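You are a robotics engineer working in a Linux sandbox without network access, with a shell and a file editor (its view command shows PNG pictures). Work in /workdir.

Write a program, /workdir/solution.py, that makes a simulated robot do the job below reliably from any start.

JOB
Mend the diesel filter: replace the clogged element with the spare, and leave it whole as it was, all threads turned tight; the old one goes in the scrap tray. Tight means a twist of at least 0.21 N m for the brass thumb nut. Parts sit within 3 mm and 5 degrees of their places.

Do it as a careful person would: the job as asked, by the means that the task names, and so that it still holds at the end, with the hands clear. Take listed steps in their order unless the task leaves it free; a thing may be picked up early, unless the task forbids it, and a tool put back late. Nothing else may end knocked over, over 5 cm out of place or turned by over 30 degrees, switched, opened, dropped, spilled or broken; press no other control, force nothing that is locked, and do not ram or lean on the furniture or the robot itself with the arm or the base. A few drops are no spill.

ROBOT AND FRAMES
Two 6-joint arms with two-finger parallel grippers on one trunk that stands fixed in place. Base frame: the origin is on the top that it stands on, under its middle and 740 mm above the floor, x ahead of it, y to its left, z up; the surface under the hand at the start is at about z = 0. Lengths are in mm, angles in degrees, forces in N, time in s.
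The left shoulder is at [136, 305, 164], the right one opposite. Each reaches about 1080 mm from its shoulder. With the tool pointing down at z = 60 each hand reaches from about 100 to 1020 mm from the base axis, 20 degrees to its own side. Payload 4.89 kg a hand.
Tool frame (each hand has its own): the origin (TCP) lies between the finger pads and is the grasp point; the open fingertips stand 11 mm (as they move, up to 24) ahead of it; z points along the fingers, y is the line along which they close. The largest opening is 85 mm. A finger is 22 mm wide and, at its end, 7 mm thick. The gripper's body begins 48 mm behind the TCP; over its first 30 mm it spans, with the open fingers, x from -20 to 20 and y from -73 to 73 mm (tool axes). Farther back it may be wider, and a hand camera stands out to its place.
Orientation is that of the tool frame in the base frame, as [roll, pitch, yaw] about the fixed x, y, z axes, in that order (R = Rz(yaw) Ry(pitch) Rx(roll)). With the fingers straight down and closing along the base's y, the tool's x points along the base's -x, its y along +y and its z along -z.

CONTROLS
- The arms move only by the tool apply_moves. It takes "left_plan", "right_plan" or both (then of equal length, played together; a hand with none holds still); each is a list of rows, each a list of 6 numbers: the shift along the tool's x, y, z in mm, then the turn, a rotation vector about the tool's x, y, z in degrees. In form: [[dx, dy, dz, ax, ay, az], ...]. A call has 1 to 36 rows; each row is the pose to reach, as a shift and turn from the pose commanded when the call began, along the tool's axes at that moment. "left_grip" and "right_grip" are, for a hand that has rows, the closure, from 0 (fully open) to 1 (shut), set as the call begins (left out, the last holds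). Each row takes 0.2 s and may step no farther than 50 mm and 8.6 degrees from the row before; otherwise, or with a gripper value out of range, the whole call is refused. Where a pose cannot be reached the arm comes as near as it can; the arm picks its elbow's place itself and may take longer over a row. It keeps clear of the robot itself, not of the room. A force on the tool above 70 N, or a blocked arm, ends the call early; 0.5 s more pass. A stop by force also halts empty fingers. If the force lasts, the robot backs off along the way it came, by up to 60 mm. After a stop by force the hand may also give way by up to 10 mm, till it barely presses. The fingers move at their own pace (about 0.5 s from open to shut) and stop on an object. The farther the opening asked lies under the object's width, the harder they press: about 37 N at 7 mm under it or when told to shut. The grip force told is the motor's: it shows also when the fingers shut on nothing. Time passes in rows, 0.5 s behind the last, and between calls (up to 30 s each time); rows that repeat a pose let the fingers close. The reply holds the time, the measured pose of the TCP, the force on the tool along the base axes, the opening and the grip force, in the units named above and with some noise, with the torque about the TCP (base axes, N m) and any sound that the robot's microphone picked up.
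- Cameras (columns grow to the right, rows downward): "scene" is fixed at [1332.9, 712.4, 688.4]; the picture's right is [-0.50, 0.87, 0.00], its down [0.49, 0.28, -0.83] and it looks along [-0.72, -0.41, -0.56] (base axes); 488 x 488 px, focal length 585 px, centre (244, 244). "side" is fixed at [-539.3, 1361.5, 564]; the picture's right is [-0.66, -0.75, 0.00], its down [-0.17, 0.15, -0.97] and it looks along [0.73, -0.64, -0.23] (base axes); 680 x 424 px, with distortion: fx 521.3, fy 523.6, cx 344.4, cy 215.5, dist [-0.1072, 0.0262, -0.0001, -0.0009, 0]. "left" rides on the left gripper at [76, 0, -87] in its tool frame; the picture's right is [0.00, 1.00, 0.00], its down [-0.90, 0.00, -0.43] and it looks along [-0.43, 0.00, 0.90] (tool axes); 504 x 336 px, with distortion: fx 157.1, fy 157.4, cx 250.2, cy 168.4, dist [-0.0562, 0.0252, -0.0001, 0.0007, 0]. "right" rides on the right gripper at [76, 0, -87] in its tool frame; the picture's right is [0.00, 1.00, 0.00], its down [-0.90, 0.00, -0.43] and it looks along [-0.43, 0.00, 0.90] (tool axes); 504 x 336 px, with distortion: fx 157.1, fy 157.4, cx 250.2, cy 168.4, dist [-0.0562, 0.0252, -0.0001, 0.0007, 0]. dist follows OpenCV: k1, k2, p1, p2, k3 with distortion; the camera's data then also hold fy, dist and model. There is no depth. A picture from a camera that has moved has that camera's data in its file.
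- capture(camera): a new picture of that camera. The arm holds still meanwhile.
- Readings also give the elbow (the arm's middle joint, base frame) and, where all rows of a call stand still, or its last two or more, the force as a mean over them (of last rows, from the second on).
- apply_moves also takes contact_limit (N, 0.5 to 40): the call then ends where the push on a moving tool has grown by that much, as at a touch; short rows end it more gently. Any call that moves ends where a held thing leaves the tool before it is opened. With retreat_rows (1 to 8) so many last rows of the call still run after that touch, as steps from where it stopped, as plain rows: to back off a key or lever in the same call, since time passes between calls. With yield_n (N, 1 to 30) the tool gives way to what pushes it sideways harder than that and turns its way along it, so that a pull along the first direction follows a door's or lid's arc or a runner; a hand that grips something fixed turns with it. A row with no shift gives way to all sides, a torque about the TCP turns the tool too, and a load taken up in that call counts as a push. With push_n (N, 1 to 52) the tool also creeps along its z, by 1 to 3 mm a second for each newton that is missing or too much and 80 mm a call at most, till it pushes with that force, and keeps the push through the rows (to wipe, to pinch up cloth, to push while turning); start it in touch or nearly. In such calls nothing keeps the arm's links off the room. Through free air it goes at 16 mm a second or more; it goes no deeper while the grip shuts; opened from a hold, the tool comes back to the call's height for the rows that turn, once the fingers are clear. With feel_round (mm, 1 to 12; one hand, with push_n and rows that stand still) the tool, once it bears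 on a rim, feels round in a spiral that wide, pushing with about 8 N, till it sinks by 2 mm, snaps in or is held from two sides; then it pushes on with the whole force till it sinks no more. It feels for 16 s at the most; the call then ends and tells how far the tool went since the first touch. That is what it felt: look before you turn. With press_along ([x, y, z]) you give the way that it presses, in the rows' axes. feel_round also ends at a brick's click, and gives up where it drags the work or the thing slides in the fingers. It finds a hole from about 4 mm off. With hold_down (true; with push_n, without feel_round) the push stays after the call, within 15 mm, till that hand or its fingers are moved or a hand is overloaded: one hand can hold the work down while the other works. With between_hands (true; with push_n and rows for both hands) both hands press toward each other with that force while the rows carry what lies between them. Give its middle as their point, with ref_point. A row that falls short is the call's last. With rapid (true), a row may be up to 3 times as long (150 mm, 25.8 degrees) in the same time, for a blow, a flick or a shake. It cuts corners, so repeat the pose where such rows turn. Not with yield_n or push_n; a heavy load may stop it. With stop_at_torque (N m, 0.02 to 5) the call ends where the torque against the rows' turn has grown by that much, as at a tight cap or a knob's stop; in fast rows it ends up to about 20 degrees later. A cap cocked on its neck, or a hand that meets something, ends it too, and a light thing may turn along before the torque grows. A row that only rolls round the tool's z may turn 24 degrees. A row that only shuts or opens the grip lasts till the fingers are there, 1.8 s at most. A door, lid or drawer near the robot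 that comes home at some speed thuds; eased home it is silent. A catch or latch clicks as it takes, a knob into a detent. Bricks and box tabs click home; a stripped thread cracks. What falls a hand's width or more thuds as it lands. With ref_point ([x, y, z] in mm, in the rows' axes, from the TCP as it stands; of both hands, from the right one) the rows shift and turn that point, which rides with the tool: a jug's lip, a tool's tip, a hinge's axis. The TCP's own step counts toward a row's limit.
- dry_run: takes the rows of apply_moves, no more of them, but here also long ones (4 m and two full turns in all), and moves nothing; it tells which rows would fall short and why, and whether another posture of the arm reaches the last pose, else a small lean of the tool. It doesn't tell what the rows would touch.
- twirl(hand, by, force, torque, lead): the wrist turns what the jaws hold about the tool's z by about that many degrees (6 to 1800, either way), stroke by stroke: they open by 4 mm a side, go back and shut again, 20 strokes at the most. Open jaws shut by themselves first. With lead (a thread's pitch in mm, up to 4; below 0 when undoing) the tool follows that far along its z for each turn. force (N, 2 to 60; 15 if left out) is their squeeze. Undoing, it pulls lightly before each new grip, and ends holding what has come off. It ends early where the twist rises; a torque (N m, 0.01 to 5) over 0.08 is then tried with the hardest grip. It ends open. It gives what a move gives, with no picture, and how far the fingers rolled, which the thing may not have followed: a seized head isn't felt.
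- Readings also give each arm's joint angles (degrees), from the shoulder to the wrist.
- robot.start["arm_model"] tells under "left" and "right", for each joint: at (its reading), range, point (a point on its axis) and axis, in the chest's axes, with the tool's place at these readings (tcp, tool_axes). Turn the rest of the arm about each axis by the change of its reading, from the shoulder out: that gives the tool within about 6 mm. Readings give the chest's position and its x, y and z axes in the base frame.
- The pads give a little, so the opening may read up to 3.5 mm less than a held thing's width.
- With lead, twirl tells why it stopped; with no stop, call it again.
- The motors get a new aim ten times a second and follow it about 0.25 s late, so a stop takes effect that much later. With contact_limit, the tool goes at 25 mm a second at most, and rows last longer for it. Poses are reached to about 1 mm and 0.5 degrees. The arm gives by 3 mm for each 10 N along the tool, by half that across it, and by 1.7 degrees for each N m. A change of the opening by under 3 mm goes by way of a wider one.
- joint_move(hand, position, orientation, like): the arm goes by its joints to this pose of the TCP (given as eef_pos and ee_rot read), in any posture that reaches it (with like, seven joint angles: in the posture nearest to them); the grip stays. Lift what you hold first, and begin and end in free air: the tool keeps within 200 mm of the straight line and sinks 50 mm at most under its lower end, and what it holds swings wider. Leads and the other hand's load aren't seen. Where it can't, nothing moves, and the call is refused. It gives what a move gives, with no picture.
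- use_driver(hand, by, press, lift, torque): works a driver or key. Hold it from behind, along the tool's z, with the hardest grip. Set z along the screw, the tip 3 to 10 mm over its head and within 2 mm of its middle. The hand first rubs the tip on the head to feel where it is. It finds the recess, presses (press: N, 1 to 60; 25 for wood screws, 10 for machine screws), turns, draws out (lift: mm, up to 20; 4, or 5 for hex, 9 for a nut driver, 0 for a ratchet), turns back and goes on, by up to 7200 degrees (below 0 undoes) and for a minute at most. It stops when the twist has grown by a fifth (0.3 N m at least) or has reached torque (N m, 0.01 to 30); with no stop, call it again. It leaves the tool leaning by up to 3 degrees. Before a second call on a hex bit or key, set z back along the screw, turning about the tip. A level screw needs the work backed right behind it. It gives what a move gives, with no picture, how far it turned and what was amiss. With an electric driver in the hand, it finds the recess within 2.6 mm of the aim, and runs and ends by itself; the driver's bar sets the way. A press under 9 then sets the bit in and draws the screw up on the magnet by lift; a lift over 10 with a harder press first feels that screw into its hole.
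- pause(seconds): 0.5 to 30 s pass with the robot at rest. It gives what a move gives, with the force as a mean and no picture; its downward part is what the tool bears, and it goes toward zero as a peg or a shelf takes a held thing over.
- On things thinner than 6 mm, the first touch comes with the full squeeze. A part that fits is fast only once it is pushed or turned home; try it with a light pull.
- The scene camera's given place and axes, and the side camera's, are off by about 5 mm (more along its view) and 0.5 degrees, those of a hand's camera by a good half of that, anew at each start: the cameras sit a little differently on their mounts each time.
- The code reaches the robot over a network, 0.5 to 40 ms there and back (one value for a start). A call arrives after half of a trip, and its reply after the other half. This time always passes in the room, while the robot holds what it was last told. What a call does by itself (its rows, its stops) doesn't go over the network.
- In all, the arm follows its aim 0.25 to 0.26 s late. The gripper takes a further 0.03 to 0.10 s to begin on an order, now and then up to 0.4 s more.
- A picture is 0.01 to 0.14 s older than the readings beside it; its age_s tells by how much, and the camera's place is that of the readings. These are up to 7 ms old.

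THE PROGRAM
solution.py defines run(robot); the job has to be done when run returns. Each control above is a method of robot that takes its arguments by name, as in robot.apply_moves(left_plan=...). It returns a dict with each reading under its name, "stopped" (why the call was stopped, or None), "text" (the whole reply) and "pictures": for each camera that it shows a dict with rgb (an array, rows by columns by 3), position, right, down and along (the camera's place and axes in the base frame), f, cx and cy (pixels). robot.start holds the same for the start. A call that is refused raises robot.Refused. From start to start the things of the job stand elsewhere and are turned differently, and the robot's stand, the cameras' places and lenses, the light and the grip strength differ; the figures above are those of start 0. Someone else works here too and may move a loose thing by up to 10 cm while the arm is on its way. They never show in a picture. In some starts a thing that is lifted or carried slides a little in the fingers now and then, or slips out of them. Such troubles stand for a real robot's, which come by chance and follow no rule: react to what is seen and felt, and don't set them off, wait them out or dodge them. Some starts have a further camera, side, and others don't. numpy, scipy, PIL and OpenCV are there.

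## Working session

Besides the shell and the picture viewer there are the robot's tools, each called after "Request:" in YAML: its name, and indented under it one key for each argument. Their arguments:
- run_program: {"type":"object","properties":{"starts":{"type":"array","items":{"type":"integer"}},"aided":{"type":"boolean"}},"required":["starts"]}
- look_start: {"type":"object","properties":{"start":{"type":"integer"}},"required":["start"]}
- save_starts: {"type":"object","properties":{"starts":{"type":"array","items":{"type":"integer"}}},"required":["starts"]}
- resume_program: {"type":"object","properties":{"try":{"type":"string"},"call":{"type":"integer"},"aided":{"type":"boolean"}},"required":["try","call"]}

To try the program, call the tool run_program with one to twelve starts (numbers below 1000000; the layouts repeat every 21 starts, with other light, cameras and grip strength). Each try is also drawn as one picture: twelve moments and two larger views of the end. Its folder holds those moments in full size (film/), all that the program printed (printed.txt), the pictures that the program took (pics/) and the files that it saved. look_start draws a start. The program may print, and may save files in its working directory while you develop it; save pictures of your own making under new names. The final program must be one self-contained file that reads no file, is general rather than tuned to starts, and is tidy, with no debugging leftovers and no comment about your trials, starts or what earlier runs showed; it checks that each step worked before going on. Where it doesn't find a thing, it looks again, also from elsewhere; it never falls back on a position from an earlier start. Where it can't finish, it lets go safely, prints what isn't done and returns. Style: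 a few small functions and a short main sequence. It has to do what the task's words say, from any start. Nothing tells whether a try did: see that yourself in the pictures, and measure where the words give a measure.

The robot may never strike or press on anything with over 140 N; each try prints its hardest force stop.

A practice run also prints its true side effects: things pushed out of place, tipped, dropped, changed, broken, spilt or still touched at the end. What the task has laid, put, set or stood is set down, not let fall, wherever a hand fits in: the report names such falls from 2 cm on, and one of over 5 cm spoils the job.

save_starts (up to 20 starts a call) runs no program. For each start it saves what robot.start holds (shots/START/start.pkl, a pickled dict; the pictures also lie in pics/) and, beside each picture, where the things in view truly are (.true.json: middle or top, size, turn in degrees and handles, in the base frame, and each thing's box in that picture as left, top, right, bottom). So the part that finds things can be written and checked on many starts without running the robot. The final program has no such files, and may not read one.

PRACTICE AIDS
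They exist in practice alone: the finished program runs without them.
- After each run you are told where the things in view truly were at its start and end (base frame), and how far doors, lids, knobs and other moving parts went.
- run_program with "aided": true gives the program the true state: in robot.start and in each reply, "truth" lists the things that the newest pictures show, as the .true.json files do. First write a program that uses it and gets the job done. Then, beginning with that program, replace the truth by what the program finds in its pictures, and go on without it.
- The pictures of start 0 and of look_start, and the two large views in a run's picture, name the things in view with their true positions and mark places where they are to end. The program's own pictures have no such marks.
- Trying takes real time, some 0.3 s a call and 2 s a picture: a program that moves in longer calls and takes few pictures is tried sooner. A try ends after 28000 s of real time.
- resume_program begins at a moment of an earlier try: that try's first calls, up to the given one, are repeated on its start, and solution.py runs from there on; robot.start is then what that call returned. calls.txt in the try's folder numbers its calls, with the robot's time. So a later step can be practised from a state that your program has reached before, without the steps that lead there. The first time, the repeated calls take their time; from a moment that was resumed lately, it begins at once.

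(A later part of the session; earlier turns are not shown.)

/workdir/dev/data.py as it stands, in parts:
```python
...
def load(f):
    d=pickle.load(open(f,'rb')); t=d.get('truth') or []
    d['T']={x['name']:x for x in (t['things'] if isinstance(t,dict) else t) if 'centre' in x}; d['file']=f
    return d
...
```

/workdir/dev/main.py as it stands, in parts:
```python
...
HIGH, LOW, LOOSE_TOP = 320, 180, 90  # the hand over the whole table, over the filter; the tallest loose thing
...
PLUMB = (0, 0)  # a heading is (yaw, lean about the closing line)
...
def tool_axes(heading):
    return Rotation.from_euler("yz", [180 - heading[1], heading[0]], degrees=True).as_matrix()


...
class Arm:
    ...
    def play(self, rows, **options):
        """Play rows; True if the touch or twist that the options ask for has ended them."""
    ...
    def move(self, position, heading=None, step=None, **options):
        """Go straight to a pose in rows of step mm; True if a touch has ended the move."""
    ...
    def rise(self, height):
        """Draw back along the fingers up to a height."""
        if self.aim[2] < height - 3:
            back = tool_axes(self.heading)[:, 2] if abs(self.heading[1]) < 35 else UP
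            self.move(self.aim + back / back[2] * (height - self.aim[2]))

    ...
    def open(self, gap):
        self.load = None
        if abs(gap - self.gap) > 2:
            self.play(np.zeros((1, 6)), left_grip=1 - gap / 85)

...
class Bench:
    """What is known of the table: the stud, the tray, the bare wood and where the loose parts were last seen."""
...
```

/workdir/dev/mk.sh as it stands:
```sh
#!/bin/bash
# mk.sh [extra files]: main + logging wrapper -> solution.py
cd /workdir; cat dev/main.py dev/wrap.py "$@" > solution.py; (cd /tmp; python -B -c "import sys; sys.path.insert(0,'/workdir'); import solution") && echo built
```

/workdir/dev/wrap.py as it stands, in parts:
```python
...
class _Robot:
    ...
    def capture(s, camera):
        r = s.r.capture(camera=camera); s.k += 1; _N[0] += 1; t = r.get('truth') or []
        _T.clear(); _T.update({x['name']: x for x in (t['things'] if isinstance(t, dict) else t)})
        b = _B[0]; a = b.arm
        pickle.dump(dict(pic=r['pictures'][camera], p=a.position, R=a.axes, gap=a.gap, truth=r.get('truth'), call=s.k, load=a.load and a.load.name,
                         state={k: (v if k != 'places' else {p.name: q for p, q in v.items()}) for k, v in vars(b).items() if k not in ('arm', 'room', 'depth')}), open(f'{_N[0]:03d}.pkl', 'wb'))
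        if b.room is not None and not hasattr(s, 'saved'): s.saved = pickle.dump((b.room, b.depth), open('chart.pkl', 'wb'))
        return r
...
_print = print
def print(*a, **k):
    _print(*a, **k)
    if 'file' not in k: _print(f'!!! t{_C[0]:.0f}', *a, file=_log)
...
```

```bash
cd /workdir; sed -n 255,305p runs/014_start1/log.txt | cut -c1-220; echo; awk '/t2[0-9]* enter spare/{f=1} f' runs/014_start0/log.txt | sed -n '1,200p' | awk '/held_foot pressure/{g=1} g' | cut -c1-220 | head -64
```

```text
 44 t292 best_heading cover -> (0 0)
      c233 t292.9 n2 [-0.0 -0.0 -55.0 0.0 0.0 0.0]  at [468.9 307.1 181.4] F[0.6 0.4 0.9] Tz -0.01 gap 80.3/0.1  
      c234 t293.7 n1 [4.6 14.3 -0.0 0.0 0.0 0.0]  at [464.4 321.7 182.1] F[-0.3 -0.1 -0.4] Tz -0.02 gap 80.3/0.1  
      c235 t294.6 n2 [0.0 0.0 55.0 0.0 0.0 0.0]  at [463.1 320.9 127.8] F[-0.2 -0.1 -0.2] Tz 0.02 gap 80.3/0.0  
 45 t295 search cover -> (0.70 [437.6 392.7 40.0] [0.0 0.0 1.0]) TRUE [438.0, 392.0, 41.0] tilt 0 rel [25.6 71.2 86.6]
 45 t295 best_heading cover -> (0 0)
      c237 t295.9 n2 [-0.0 -0.0 -55.0 0.0 0.0 0.0]  at [464.5 320.5 183.2] F[-0.1 0.4 0.6] Tz 0.0 gap 80.3/0.0  
      c238 t296.9 n2 [27.3 73.1 -0.0 0.0 0.0 0.0]  at [438.5 394.6 181.2] F[-0.3 -0.6 -0.9] Tz 0.0 gap 80.3/0.1  
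      c239 t297.8 n2 [0.0 0.0 55.0 0.0 0.0 0.0]  at [437.6 393.9 127.6] F[0.2 -0.1 -0.2] Tz 0.0 gap 80.3/0.0  
 46 t298 search cover -> (0.65 [437.8 392.7 40.0] [0.0 0.0 1.0]) TRUE [438.0, 392.0, 41.0] tilt 0 rel [-0.9 -1.7 86.6]
      c241 t301.1 n12 [-0.2 -1.2 57.6 0.0 0.0 0.0] {'contact_limit': 4} at [437.5 392.2 68.7] F[-0.3 0.1 -0.4] Tz 0.0 gap 80.3/0.1  
      c242 t301.9 n1 [-0.2 0.3 -0.9 0.0 0.0 0.0]  at [438.4 393.1 68.9] F[-0.1 0.2 0.8] Tz -0.01 gap 80.3/0.0  
      c243 t302.6 n1 [0.4 -0.3 -0.8 0.0 0.0 0.0]  at [438.4 393.1 70.4] F[0.3 0.0 0.0] Tz 0.02 gap 80.3/0.2  
      c244 t303.3 n1 [0.4 -0.3 0.3 0.0 0.0 0.0]  at [437.5 392.3 70.1] F[0.1 0.5 -0.9] Tz 0.01 gap 80.3/0.1  
      c245 t304.3 n1 [0.0 0.0 0.0 0.0 0.0 0.0] {'left_grip': 0.47058823529411764} at [437.4 392.4 70.2] F[0.1 0.1 -0.1] Tz -0.04 gap 59.0/34.8  
 47 t304 find_held cover -> (0.57 [-0.5 0.4 -10.6 -0.7]) TRUE [438.0, 392.0, 41.0] tilt 0 rel [-0.7 -0.4 29.2]
      c247 t305.4 n2 [-0.0 -0.0 -15.0 0.0 0.0 0.0]  at [437.2 393.5 84.9] F[0.1 -0.2 -0.5] Tz 0.01 gap 59.0/34.9  
      c248 t307.1 n6 [-0.0 -0.0 -157.2 0.0 0.0 0.0]  at [437.9 393.1 240.6] F[-0.7 0.3 0.6] Tz 0.02 gap 45.4/0.1  
!!! t307 fit cover: it slipped out of the fingers
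      c249 t308.1 n1 [0.0 0.0 0.0 0.0 0.0 0.0] {'left_grip': 0.0} at [438.0 393.2 241.5] F[0.7 0.2 0.1] Tz 0.02 gap 85.3/0.1  
      c250 t309.0 n2 [-0.7 1.4 61.0 0.0 0.0 0.0]  at [439.5 393.5 178.1] F[0.0 0.5 0.8] Tz -0.01 gap 85.3/0.0  
 48 t309 search cover -> (0.66 [523.6 356.3 29.0] [-0.9 0.3 0.0]) TRUE [523.0, 357.0, 30.0] tilt 90 rel [-84.5 -35.7 147.7]
 48 t309 best_heading cover -> (-20.31 45)
      c252 t310.3 n1 [0.0 0.0 0.0 0.0 0.0 0.0] {'left_grip': 0.05882352941176472} at [439.5 393.5 178.3] F[0.0 -0.1 -0.3] Tz 0.0 gap 80.3/0.1  
      c253 t312.2 n7 [76.4 23.7 0.0 8.0 -44.5 19.2]  at [374.5 413.2 181.4] F[0.3 -0.1 -0.6] Tz -0.02 gap 80.3/0.1  
!!! t312 fit cover: the arm fell short
      c254 t313.1 n1 [0.0 0.0 0.0 0.0 0.0 0.0] {'left_grip': 0.0} at [374.0 413.7 181.2] F[-0.1 0.3 0.5] Tz -0.01 gap 85.2/0.0  
      c255 t314.9 n6 [-52.0 -1.2 41.5 -5.5 37.1 -16.4]  at [438.5 393.1 179.4] F[0.0 0.0 -0.5] Tz -0.03 gap 85.2/0.0  
 49 t315 search cover -> (0.68 [524.0 356.6 29.0] [-0.9 0.3 0.0]) TRUE [523.0, 357.0, 30.0] tilt 90 rel [-85.7 -35.7 148.8]
 49 t315 best_heading cover -> (-20.34 45)
      c257 t316.1 n1 [0.0 0.0 0.0 0.0 0.0 0.0] {'left_grip': 0.05882352941176472} at [438.3 393.2 179.5] F[-0.7 -0.3 0.0] Tz 0.03 gap 80.6/0.1  
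      c258 t318.1 n7 [75.9 24.0 -0.0 8.0 -44.5 19.3]  at [375.7 413.8 179.9] F[0.1 0.7 0.5] Tz 0.03 gap 80.6/0.0  
!!! t318 fit cover: the arm fell short
      c259 t319.0 n1 [0.0 0.0 0.0 0.0 0.0 0.0] {'left_grip': 0.0} at [375.6 413.8 179.9] F[0.4 -0.1 -0.1] Tz -0.02 gap 85.2/0.0  
      c260 t320.8 n6 [-52.3 -2.2 39.6 -5.7 36.9 -16.2]  at [437.5 392.8 179.6] F[-0.5 0.2 0.3] Tz -0.02 gap 85.2/0.1  
 50 t321 search cover -> (0.67 [524.0 356.6 29.0] [-0.9 0.3 0.0]) TRUE [523.0, 357.0, 30.0] tilt 90 rel [-85.9 -36.4 149.2]
 50 t321 best_heading cover -> (-20.34 45)
      c262 t322.0 n1 [0.0 0.0 0.0 0.0 0.0 0.0] {'left_grip': 0.05882352941176472} at [437.6 392.8 179.5] F[-0.4 0.1 0.0] Tz -0.03 gap 80.6/0.1  
      c263 t324.0 n7 [76.0 24.1 0.0 8.0 -44.5 19.3]  at [373.9 413.0 179.9] F[0.2 0.5 -0.1] Tz 0.01 gap 80.6/0.1  
!!! t324 fit cover: the arm fell short
      c264 t324.7 n1 [0.0 0.0 0.0 0.0 0.0 0.0] {'left_grip': 0.0} at [373.9 413.0 179.9] F[0.2 0.9 -0.5] Tz -0.02 gap 85.2/0.1  
      c265 t326.4 n6 [-53.4 -0.7 40.5 -5.6 37.0 -16.4]  at [437.5 392.3 180.0] F[0.4 0.6 -0.6] Tz 0.0 gap 85.2/0.0  
 51 t326 search cover -> (0.66 [523.5 356.4 29.0] [-0.9 0.3 0.0]) TRUE [523.0, 357.0, 30.0] tilt 90 rel [-85.7 -36.2 149.7]
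 51 t326 best_heading cover -> (-20.24 45)
      c267 t327.7 n1 [0.0 0.0 0.0 0.0 0.0 0.0] {'left_grip': 0.05882352941176472} at [437.4 392.3 180.1] F[1.1 0.2 0.3] Tz -0.01 gap 80.4/0.0  
      c268 t329.6 n7 [76.6 23.6 -0.0 7.9 -44.5 19.2]  at [374.3 411.2 179.6] F[-0.2 -1.1 0.0] Tz 0.02 gap 80.4/0.0  
!!! t330 fit cover: the arm fell short
      c269 t331.4 n6 [-36.7 0.4 -48.0 -5.2 37.2 -16.5]  at [375.3 412.3 241.4] F[-0.5 0.3 -0.5] Tz 0.0 gap 80.4/0.1  
!!! t331 Not done: fit cover
!!! t331 Not done: fit thumb nut
!!! t331 Not done: screw down thumb nut

 33 t250 held_foot pressure -> ((0 -0.20) [-0.7 0.0 25.9]) TRUE [830.0, 320.0, 154.0] tilt 0 rel [0.7 0.4 18.9]
      c201 t250.7 n1 [0.6 -0.0 0.0 0.0 -0.0 -0.0]  at [829.0 320.2 173.7] F[-0.2 -0.3 0.7] Tz 0.05 gap 32.3/36.6  
      c202 t251.8 n3 [-0.0 -0.0 13.8 -0.0 0.0 0.0] {'contact_limit': 4} at [829.2 319.0 160.2] F[-0.5 0.3 -0.1] Tz -0.01 gap 32.3/36.4  
      c203 t252.5 n1 [-0.1 0.5 0.9 -0.0 0.0 0.0]  at [828.6 320.0 158.7] F[0.9 0.9 -0.4] Tz 0.02 gap 32.3/36.0  
      c204 t253.3 n1 [-0.5 -0.2 -0.1 0.0 0.0 0.0]  at [829.9 319.9 158.7] F[-0.7 1.0 0.2] Tz -0.02 gap 32.3/36.7  
      c205 t254.0 n1 [0.4 -0.2 -0.1 0.0 0.0 0.0]  at [828.4 320.0 159.9] F[0.0 0.4 0.5] Tz 0.0 gap 32.3/36.6  
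      c206 t254.7 n1 [-0.7 -0.2 0.7 0.0 0.0 0.0]  at [830.1 319.8 158.7] F[-0.5 0.2 0.2] Tz 0.0 gap 32.3/37.2  
      c207 t256.4 n7 [-0.0 -0.0 13.8 0.0 0.0 0.0] {'contact_limit': 3} at [829.6 319.6 152.5] F[0.6 -0.5 -0.6] Tz -0.05 gap 32.3/36.4 stopped in row 6 (left hand): the force on the tool changed by as much as w 
      c208 t264.0 n2 [0.0 0.0 0.0 0.0 0.0 0.0] {'push_n': 6, 'feel_round': 4} at [831.2 320.1 124.2] F[-1.3 -0.6 1.0] Tz 0.05 gap 32.3/37.1 stopped in row 2 (left hand): it sank and bears again, or is held from two  
 33 t264 enter pressure -> 98.32
      c209 t265.2 n3 [-0.0 0.0 5.3 -0.2 -0.2 0.0] {'contact_limit': 6} at [831.2 320.1 124.2] F[-0.7 -0.6 -0.3] Tz 0.0 gap 32.3/36.7 stopped in row 3 (left hand): the force on the tool changed by as much as w 
      c210 t266.2 n1 [0.0 0.0 0.0 0.0 0.0 0.0] {'left_grip': 0.33882352941176463} at [832.2 320.6 124.0] F[-0.5 0.0 0.1] Tz -0.04 gap 56.4/0.0  
      c211 t267.1 n2 [0.2 -0.2 -55.8 -0.2 -0.2 0.1]  at [830.5 320.5 180.9] F[-1.0 -0.8 -0.1] Tz -0.02 gap 56.4/0.1  
      c212 t267.8 n1 [1.5 -0.5 0.0 -0.0 -0.2 0.0]  at [829.4 319.6 181.0] F[0.0 1.0 -0.3] Tz -0.02 gap 56.4/0.0  
 34 t268 height_on_stud pressure -> 102.50 TRUE [831.0, 320.0, 105.0] tilt 0 rel [-1.7 0.4 76.0]
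!!! t268 fit pressure ring: it is not on its seat
      c214 t268.5 n1 [0.0 0.0 0.0 -0.0 -0.0 -0.0]  at [829.5 319.7 180.9] F[0.2 0.6 1.1] Tz 0.03 gap 56.4/0.1  
 35 t268 height_on_stud pressure -> 102.50 TRUE [831.0, 320.0, 105.0] tilt 0 rel [-1.6 0.3 75.9]
      c216 t269.2 n1 [0.0 0.0 26.5 -0.0 0.0 0.0]  at [829.5 319.6 152.9] F[-0.6 0.5 0.3] Tz -0.02 gap 56.4/0.0  
      c217 t270.9 n6 [0.0 0.0 25.0 0.0 0.0 0.0] {'contact_limit': 5} at [830.1 320.1 129.1] F[-0.3 0.3 -0.5] Tz 0.01 gap 56.4/0.0  
      c218 t271.9 n1 [0.0 0.0 0.0 0.0 0.0 0.0] {'left_grip': 0.7505882352941176} at [830.1 320.3 128.9] F[0.2 0.9 0.2] Tz 0.0 gap 32.5/37.0  
      c219 t273.0 n3 [-0.0 -0.0 -31.5 0.0 0.0 0.0] {'yield_n': 3} at [829.6 320.3 160.8] F[0.0 -0.1 -0.2] Tz 0.02 gap 32.5/36.4  
      c220 t273.7 n1 [0.0 0.0 -11.9 0.0 -0.0 0.1]  at [829.7 321.6 172.6] F[0.3 0.9 0.0] Tz 0.0 gap 32.5/0.2  
      c221 t274.4 n1 [-0.5 -0.7 0.0 -0.0 0.0 -0.0]  at [829.7 321.6 172.5] F[-0.1 0.4 0.0] Tz 0.03 gap 32.5/36.6  
 36 t274 find_held pressure -> (0.47 [-1.4 -0.2 19.1 0.0]) TRUE [830.0, 322.0, 149.0] tilt 0 rel [-0.3 0.4 23.5]
 36 t274 held_foot pressure -> ((0 -0.00) [-1.4 -0.2 30.8]) TRUE [830.0, 322.0, 149.0] tilt 0 rel [-0.3 0.4 23.5]
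      c223 t275.2 n1 [1.6 0.2 -0.0 -0.0 0.0 -0.0]  at [828.2 321.0 172.5] F[-0.4 -1.3 -0.7] Tz 0.02 gap 32.5/36.6  
      c224 t276.1 n2 [-0.0 -0.0 7.7 0.0 0.0 0.0] {'contact_limit': 4} at [829.4 319.7 164.0] F[0.3 0.5 -0.3] Tz 0.0 gap 20.9/0.1  
!!! t276 fit pressure ring: it slipped out of the fingers
      c225 t277.0 n1 [0.0 0.0 0.0 0.0 0.0 0.0] {'left_grip': 0.4952941176470589} at [829.4 319.6 164.1] F[0.2 -0.2 -0.2] Tz 0.01 gap 42.7/0.0  
      c226 t277.7 n1 [0.0 -0.0 -15.0 0.0 0.0 0.0]  at [828.7 320.5 177.8] F[0.4 0.2 -0.1] Tz 0.01 gap 42.7/0.1  
      c227 t278.4 n1 [-1.4 -0.2 -0.0 0.0 -0.0 0.0]  at [830.0 319.4 178.1] F[-0.5 -0.1 -0.2] Tz 0.02 gap 42.7/0.1  
 37 t278 height_on_stud pressure -> None TRUE [829.0, 309.0, 115.0] tilt 90 rel [0.9 -10.4 63.1]
      c229 t279.3 n1 [0.0 0.0 0.0 0.0 0.0 0.0] {'left_grip': 0.0} at [830.0 319.4 178.0] F[-0.3 -0.6 0.1] Tz -0.02 gap 85.3/0.1  
      c230 t280.1 n1 [0.0 0.0 0.0 -0.0 -0.0 0.0]  at [830.0 319.4 178.0] F[0.7 -0.7 -0.9] Tz -0.02 gap 85.3/0.1  
 38 t280 search pressure -> (0.22 [873.7 301.6 5.8] [0.0 0.0 1.0]) TRUE [829.0, 309.0, 115.0] tilt 90 rel [0.9 -10.4 63.0]
      c232 t281.7 n4 [-0.0 -0.0 -140.0 -0.0 -0.0 0.0]  at [830.6 319.5 317.9] F[0.3 -0.1 -0.1] Tz 0.01 gap 85.3/0.1  
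 39 t282 search pressure -> (0.62 [860.6 305.1 17.1] [0.1 1.0 0.0]) TRUE [829.0, 309.0, 115.0] tilt 90 rel [1.5 -10.5 202.9]
 39 t282 best_heading pressure -> (86.52 -45)
      c234 t283.0 n1 [0.0 0.0 0.0 0.0 0.0 0.0] {'left_grip': 0.33882352941176463} at [830.4 319.4 318.4] F[0.2 -0.4 0.0] Tz 0.01 gap 56.1/0.1  
      c235 t284.5 n13 [-40.3 144.6 140.0 33.8 35.9 -81.7]  at [844.3 369.8 269.5] F[-0.4 0.1 -0.5] Tz 0.02 gap 56.1/0.0  
!!! t284 fit pressure ring: the arm fell short
      c236 t286.0 n5 [12.8 -36.2 96.2 -4.0 -14.8 29.9]  at [828.1 320.2 178.4] F[0.0 0.2 0.2] Tz 0.04 gap 56.1/0.0  
 40 t286 height_on_stud pressure -> None TRUE [829.0, 309.0, 115.0] tilt 90 rel [-1.2 -11.0 63.4]
      c238 t287.0 n1 [0.0 0.0 0.0 0.0 0.0 0.0] {'left_grip': 0.0} at [828.2 320.2 178.6] F[0.9 -2.0 0.4] Tz -0.03 gap 85.0/0.1  
      c239 t287.7 n1 [0.0 -0.0 0.0 -0.0 -0.0 0.0]  at [828.2 320.2 178.6] F[-0.7 -0.5 -0.2] Tz 0.02 gap 85.0/0.0  
 41 t288 search pressure -> (0.31 [869.9 306.0 17.1] [-0.0 1.0 0.0]) TRUE [829.0, 309.0, 115.0] tilt 90 rel [-1.0 -11.0 63.6]
 41 t288 best_heading pressure -> (-89.08 45)
      c241 t288.9 n1 [0.0 0.0 0.0 0.0 0.0 0.0] {'left_grip': 0.33882352941176463} at [828.2 320.2 178.5] F[-1.2 0.0 0.0] Tz -0.01 gap 56.3/0.0  
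      c242 t292.1 n13 [-37.5 145.7 0.0 34.8 -35.4 84.1]  at [867.0 465.1 182.2] F[-0.3 -0.5 0.1] Tz -0.03 gap 56.3/0.0  
      c243 t293.2 n3 [-0.0 0.0 93.3 -0.0 -0.0 0.0]  at [868.3 396.8 113.0] F[-0.2 -1.2 -0.3] Tz -0.02 gap 56.3/0.1  
      c244 t296.4 n16 [0.0 -0.0 76.0 -0.0 0.0 0.0] {'contact_limit': 4} at [868.3 361.3 76.9] F[0.6 1.2 -0.1] Tz -0.02 gap 56.3/0.1 stopped in row 13 (left hand): the force on the tool changed by as much as  
!!! t296 fit pressure ring: something is in the hand's way
      c245 t297.3 n1 [0.0 0.0 0.0 0.0 0.0 0.0] {'left_grip': 0.07882352941176474} at [867.4 360.8 76.8] F[-0.9 0.6 -0.3] Tz -0.01 gap 78.2/0.0  
      c246 t298.4 n3 [-73.0 0.1 -72.8 -0.3 0.1 -0.4]  at [867.0 362.1 183.4] F[0.1 -0.2 0.2] Tz 0.01 gap 78.2/0.1  
      c247 t301.5 n13 [-29.0 -39.1 29.0 -34.8 35.4 -84.1]  at [829.2 318.5 179.7] F[0.2 -0.7 -0.2] Tz 0.0 gap 78.2/0.0  
 42 t302 height_on_stud pressure -> None TRUE [833.0, 308.0, 115.0] tilt 90 rel [-3.7 -10.4 64.7]
      c249 t302.4 n1 [0.0 0.0 0.0 0.0 0.0 0.0] {'left_grip': 0.0} at [829.1 318.6 179.6] F[-0.5 0.7 0.3] Tz -0.02 gap 85.3/0.0  
      c250 t303.1 n1 [0.0 0.0 0.0 -0.0 -0.0 0.0]  at [829.1 318.5 179.6] F[-0.2 0.5 0.4] Tz 0.0 gap 85.3/0.0  
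 43 t303 search pressure -> (0.33 [878.7 295.2 5.8] [0.0 0.0 1.0]) TRUE [833.0, 308.0, 115.0] tilt 90 rel [-3.9 -10.4 64.6]
 43 t303 best_heading pressure -> (135 5)
      c252 t304.4 n1 [0.0 0.0 0.0 0.0 0.0 0.0] {'left_grip': 0.33882352941176463} at [829.1 318.5 179.6] F[0.5 0.2 1.3] Tz -0.02 gap 56.5/0.2  
      c253 t308.3 n17 [-59.4 -35.0 0.0 -5.9 -2.4 -134.9]  at [888.9 283.7 180.5] F[0.1 1.8 -0.8] Tz -0.01 gap 56.5/0.1  
      c254 t309.2 n2 [-0.0 0.0 66.3 0.0 0.0 0.0]  at [884.2 287.5 117.2] F[0.8 0.0 0.6] Tz -0.03 gap 56.5/0.0  
```

```bash
cd /workdir; cp dev/main.py dev/main_v1.py; cat > dev/e4.py <<'EOF'

def _run(robot):
    bench = Bench(robot); arm = bench.arm
    arm.rise(HIGH)
    def dry(position, heading):
        turn = Rotation.from_matrix(arm.aim_axes.T @ tool_axes(heading)).as_rotvec(degrees=True)
        r = robot.dry_run(left_plan=[np.r_[(np.array(position) - arm.aim) @ arm.aim_axes, turn].tolist()])
        return r
    arm.move(np.array([470, 370, 320.]), PLUMB)
    for p, h in [((470, 370, 100), (0, 0)), ((362, 416, 180), (-20, 45)), ((523, 357, 30), (-20, 45)), ((860, 305, 30), (86, -45)), ((1000, 305, 30), (0, -45)), ((1300, 305, 30), (0, 0))]:
        r = dry(p, h); _print(p, h, {k: v for k, v in r.items()}, file=_log)
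    arm.move(np.array([450, 350, 80.]), PLUMB)
    for gap in (85, 60, 45, 32, 20, 12, 0):
        arm.play(np.zeros((1, 6)), left_grip=1 - gap / 85)
        arm.move(np.array([450, 350, 34.])); arm.move(np.array([450, 350, 0.]), step=2, contact_limit=3)
        _print('gap', arm.gap, 'z', arm.position[2], file=_log); arm.move(np.array([450, 350, 40.]))
    arm.play(np.zeros((1, 6)), left_grip=1 - 45 / 85)
    for lean in (-30, -45, -55, -65, -75):
        arm.move(np.array([400, 380, 130.]), (0, lean)); arm.move(np.array([400, 380, 0.]), step=5, contact_limit=3)
        _print('lean', lean, 'z', arm.position[2], file=_log)
        robot.capture(camera='scene'); arm.move(np.array([400, 380, 130.]))
    arm.move(np.array([450, 370, 200.]), PLUMB)
    for lean in (30, 45, 55, 65, 75):
        arm.move(np.array([450, 330, 200.]), (-100, lean)); arm.move(np.array([450, 330, 130.]));  arm.move(np.array([450, 330, 0.]), step=5, contact_limit=3)
        _print('lean', lean, 'z', arm.position[2], file=_log)
        robot.capture(camera='scene'); arm.move(np.array([450, 330, 200.]))
EOF
dev/mk.sh dev/e4.py
```

```text
built
```

Request:
run_program:
  starts: [0]

```text
start 0: the program ran to its end; ended at 122 s after 92 calls; force stops 0; side effects: none; picture: runs/015_start0/film.png
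truly, at the start (base frame, mm): spare middle [940.0, 355.0, 32.0], turned 54.0 degrees; filter cover middle [830.0, 320.0, 76.0], turned -180.0 degrees; brass thumb nut middle [830.0, 320.0, 124.0], turned -180.0 degrees; scrap tray top [694.0, 372.0, 4.0], turned -7.0 degrees; model boat leaflet middle [469.0, -20.0, 133.0], turned -90.0 degrees; cabin roof middle [322.0, -20.0, 21.0], turned -90.0 degrees; model hull middle [205.0, -20.0, 26.0], turned -90.0 degrees; red cabin middle [290.0, 280.0, 21.0], turned -90.0 degrees; blue cabin middle [290.0, 390.0, 17.0], turned -90.0 degrees
truly, at the end (base frame, mm): spare middle [940.0, 355.0, 32.0], turned 54.0 degrees; filter cover middle [830.0, 320.0, 76.0], turned -180.0 degrees; brass thumb nut middle [830.0, 320.0, 124.0], turned -180.0 degrees; scrap tray top [694.0, 372.0, 4.0], turned -7.0 degrees; red cabin middle [290.0, 280.0, 21.0], turned -90.0 degrees; blue cabin middle [290.0, 390.0, 17.0], turned -90.0 degrees; model boat leaflet middle [469.0, -20.0, 133.0], turned -90.0 degrees; scrap tray middle [694.0, 372.0, 15.0], turned 173.0 degrees; cabin roof middle [322.0, -20.0, 21.0], turned -90.0 degrees; model hull middle [205.0, -20.0, 26.0], turned -90.0 degrees; diesel filter leaflet middle [831.0, 143.0, 133.0], turned 180.0 degrees
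```

```bash
cd /workdir; grep -v '^      c' runs/015_start0/log.txt | cut -c1-700; ls runs/015_start0/*.pkl; cat dev/mont.py
```

```text
(470, 370, 100) (0, 0) {'stopped': None, 'text': 'every row is in reach', 'every row is in reach': '', 'pictures': {}}
(362, 416, 180) (-20, 45) {'stopped': None, 'text': "left hand would fall short: row 1 (row 1: the arm would meet the robot's body; short by 28.0 mm and 7.0 degrees; no clear posture reaches the last pose from here; it does with the tool turned by [-10.0, 4.0, -11.0] degrees about the base axes)", 'left hand would fall short': "row 1 (row 1: the arm would meet the robot's body; short by 28.0 mm and 7.0 degrees; no clear posture reaches the last pose from here; it does with the tool turned by [-10.0, 4.0, -11.0] degrees about the base axes)", 'pictures': {}}
(523, 357, 30) (-20, 45) {'stopped': None, 'text': 'every row is in reach', 'every row is in reach': '', 'pictures': {}}
(860, 305, 30) (86, -45) {'stopped': None, 'text': 'every row is in reach', 'every row is in reach': '', 'pictures': {}}
(1000, 305, 30) (0, -45) {'stopped': None, 'text': 'left hand would fall short: row 1 (row 1: joint 3 at its end (1 is at the shoulder); short by 209.0 mm and 16.0 degrees; no clear posture reaches the last pose from here)', 'left hand would fall short': 'row 1 (row 1: joint 3 at its end (1 is at the shoulder); short by 209.0 mm and 16.0 degrees; no clear posture reaches the last pose from here)', 'pictures': {}}
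(1300, 305, 30) (0, 0) {'stopped': None, 'text': 'left hand would fall short: row 1 (row 1: joint 3 at its end (1 is at the shoulder); short by 368.0 mm and 0.0 degrees; no clear posture reaches the last pose from here)', 'left hand would fall short': 'row 1 (row 1: joint 3 at its end (1 is at the shoulder); short by 368.0 mm and 0.0 degrees; no clear posture reaches the last pose from here)', 'pictures': {}}
gap 85.3 z 10.8
gap 60.4 z 18.7
gap 45.2 z 21.7
gap 32.2 z 23.4
gap 20.3 z 24.4
gap 12.5 z 24.3
gap 0.0 z 23.9
lean -30 z 24.7
lean -45 z 23.0
lean -55 z 21.6
lean -65 z 19.3
lean -75 z 29.2
lean 30 z 24.6
lean 45 z 23.3
lean 55 z 22.7
lean 65 z 43.5
lean 75 z 66.6
runs/015_start0/001.pkl
runs/015_start0/002.pkl
runs/015_start0/003.pkl
runs/015_start0/004.pkl
runs/015_start0/005.pkl
runs/015_start0/006.pkl
runs/015_start0/007.pkl
runs/015_start0/008.pkl
runs/015_start0/009.pkl
runs/015_start0/010.pkl
import sys,cv2,numpy as np,pickle
# usage: mont.py out cols scale [crop x0,y0,x1,y1|-] files...
out,cols,sc,crop=sys.argv[1],int(sys.argv[2]),float(sys.argv[3]),sys.argv[4]
ims=[]
for f in sys.argv[5:]:
    im=pickle.load(open(f,'rb'))['pic']['rgb'][:,:,::-1].copy() if f.endswith('pkl') else cv2.imread(f)
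    if crop!='-':
        x0,y0,x1,y1=map(int,crop.split(',')); im=im[y0:y1,x0:x1]
    im=cv2.resize(im,None,fx=sc,fy=sc,interpolation=cv2.INTER_CUBIC)
    cv2.putText(im,'/'.join(f.replace('/pics','').split('/')[-2:]),(2,12),0,0.45,(0,255,255),1)
    ims.append(im)
H=max(i.shape[0] for i in ims);W=max(i.shape[1] for i in ims)
ims=[cv2.copyMakeBorder(i,0,H-i.shape[0],0,W-i.shape[1],0) for i in ims]
while len(ims)%cols: ims.append(np.zeros_like(ims[0]))
cv2.imwrite(out,np.vstack([np.hstack(ims[i:i+cols]) for i in range(0,len(ims),cols)]))
```

```bash
cd /workdir; python dev/mont.py /tmp/m.png 4 0.9 120,20,488,330 runs/015_start0/00{2,4,5}.pkl runs/015_start0/0{07,08,09,10}.pkl && echo ok
```

```text
ok
```

View /tmp/m.png

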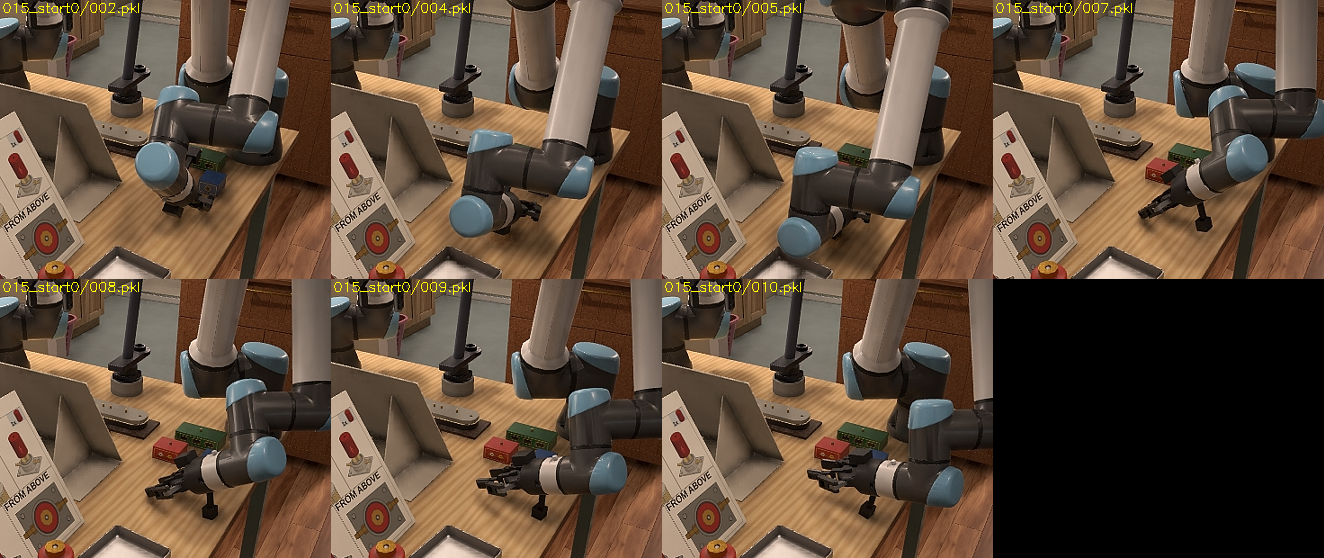

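```bash
cd /workdir; python - <<'EOF'
import pickle
d=pickle.load(open('runs/014_start1/048.pkl','rb')); t=d['truth']
for x in (t['things'] if isinstance(t,dict) else t):
    if 'cover' in x['name'] or 'nut' in x['name']: print(x)
EOF
python dev/mont.py /tmp/m.png 3 1.6 110,20,400,260 runs/014_start1/048.pkl runs/014_start0/037.pkl runs/014_start0/041.pkl runs/013_start2/041.pkl runs/013_start2/043.pkl runs/013_start2/036.pkl && echo ok
```

```text
{'name': 'filter cover', 'centre': [523.0, 357.0, 30.0], 'size': [59.0, 59.0, 81.0], 'yaw': -110.0, 'tilt': 90, 'foot_top_z': [-11.0, 70.0]}
{'name': 'brass thumb nut', 'centre': [500.0, 418.0, 8.0], 'size': [32.0, 32.0, 15.0], 'yaw': 106.0, 'tilt': 0, 'foot_top_z': [0.0, 15.0]}
ok
```

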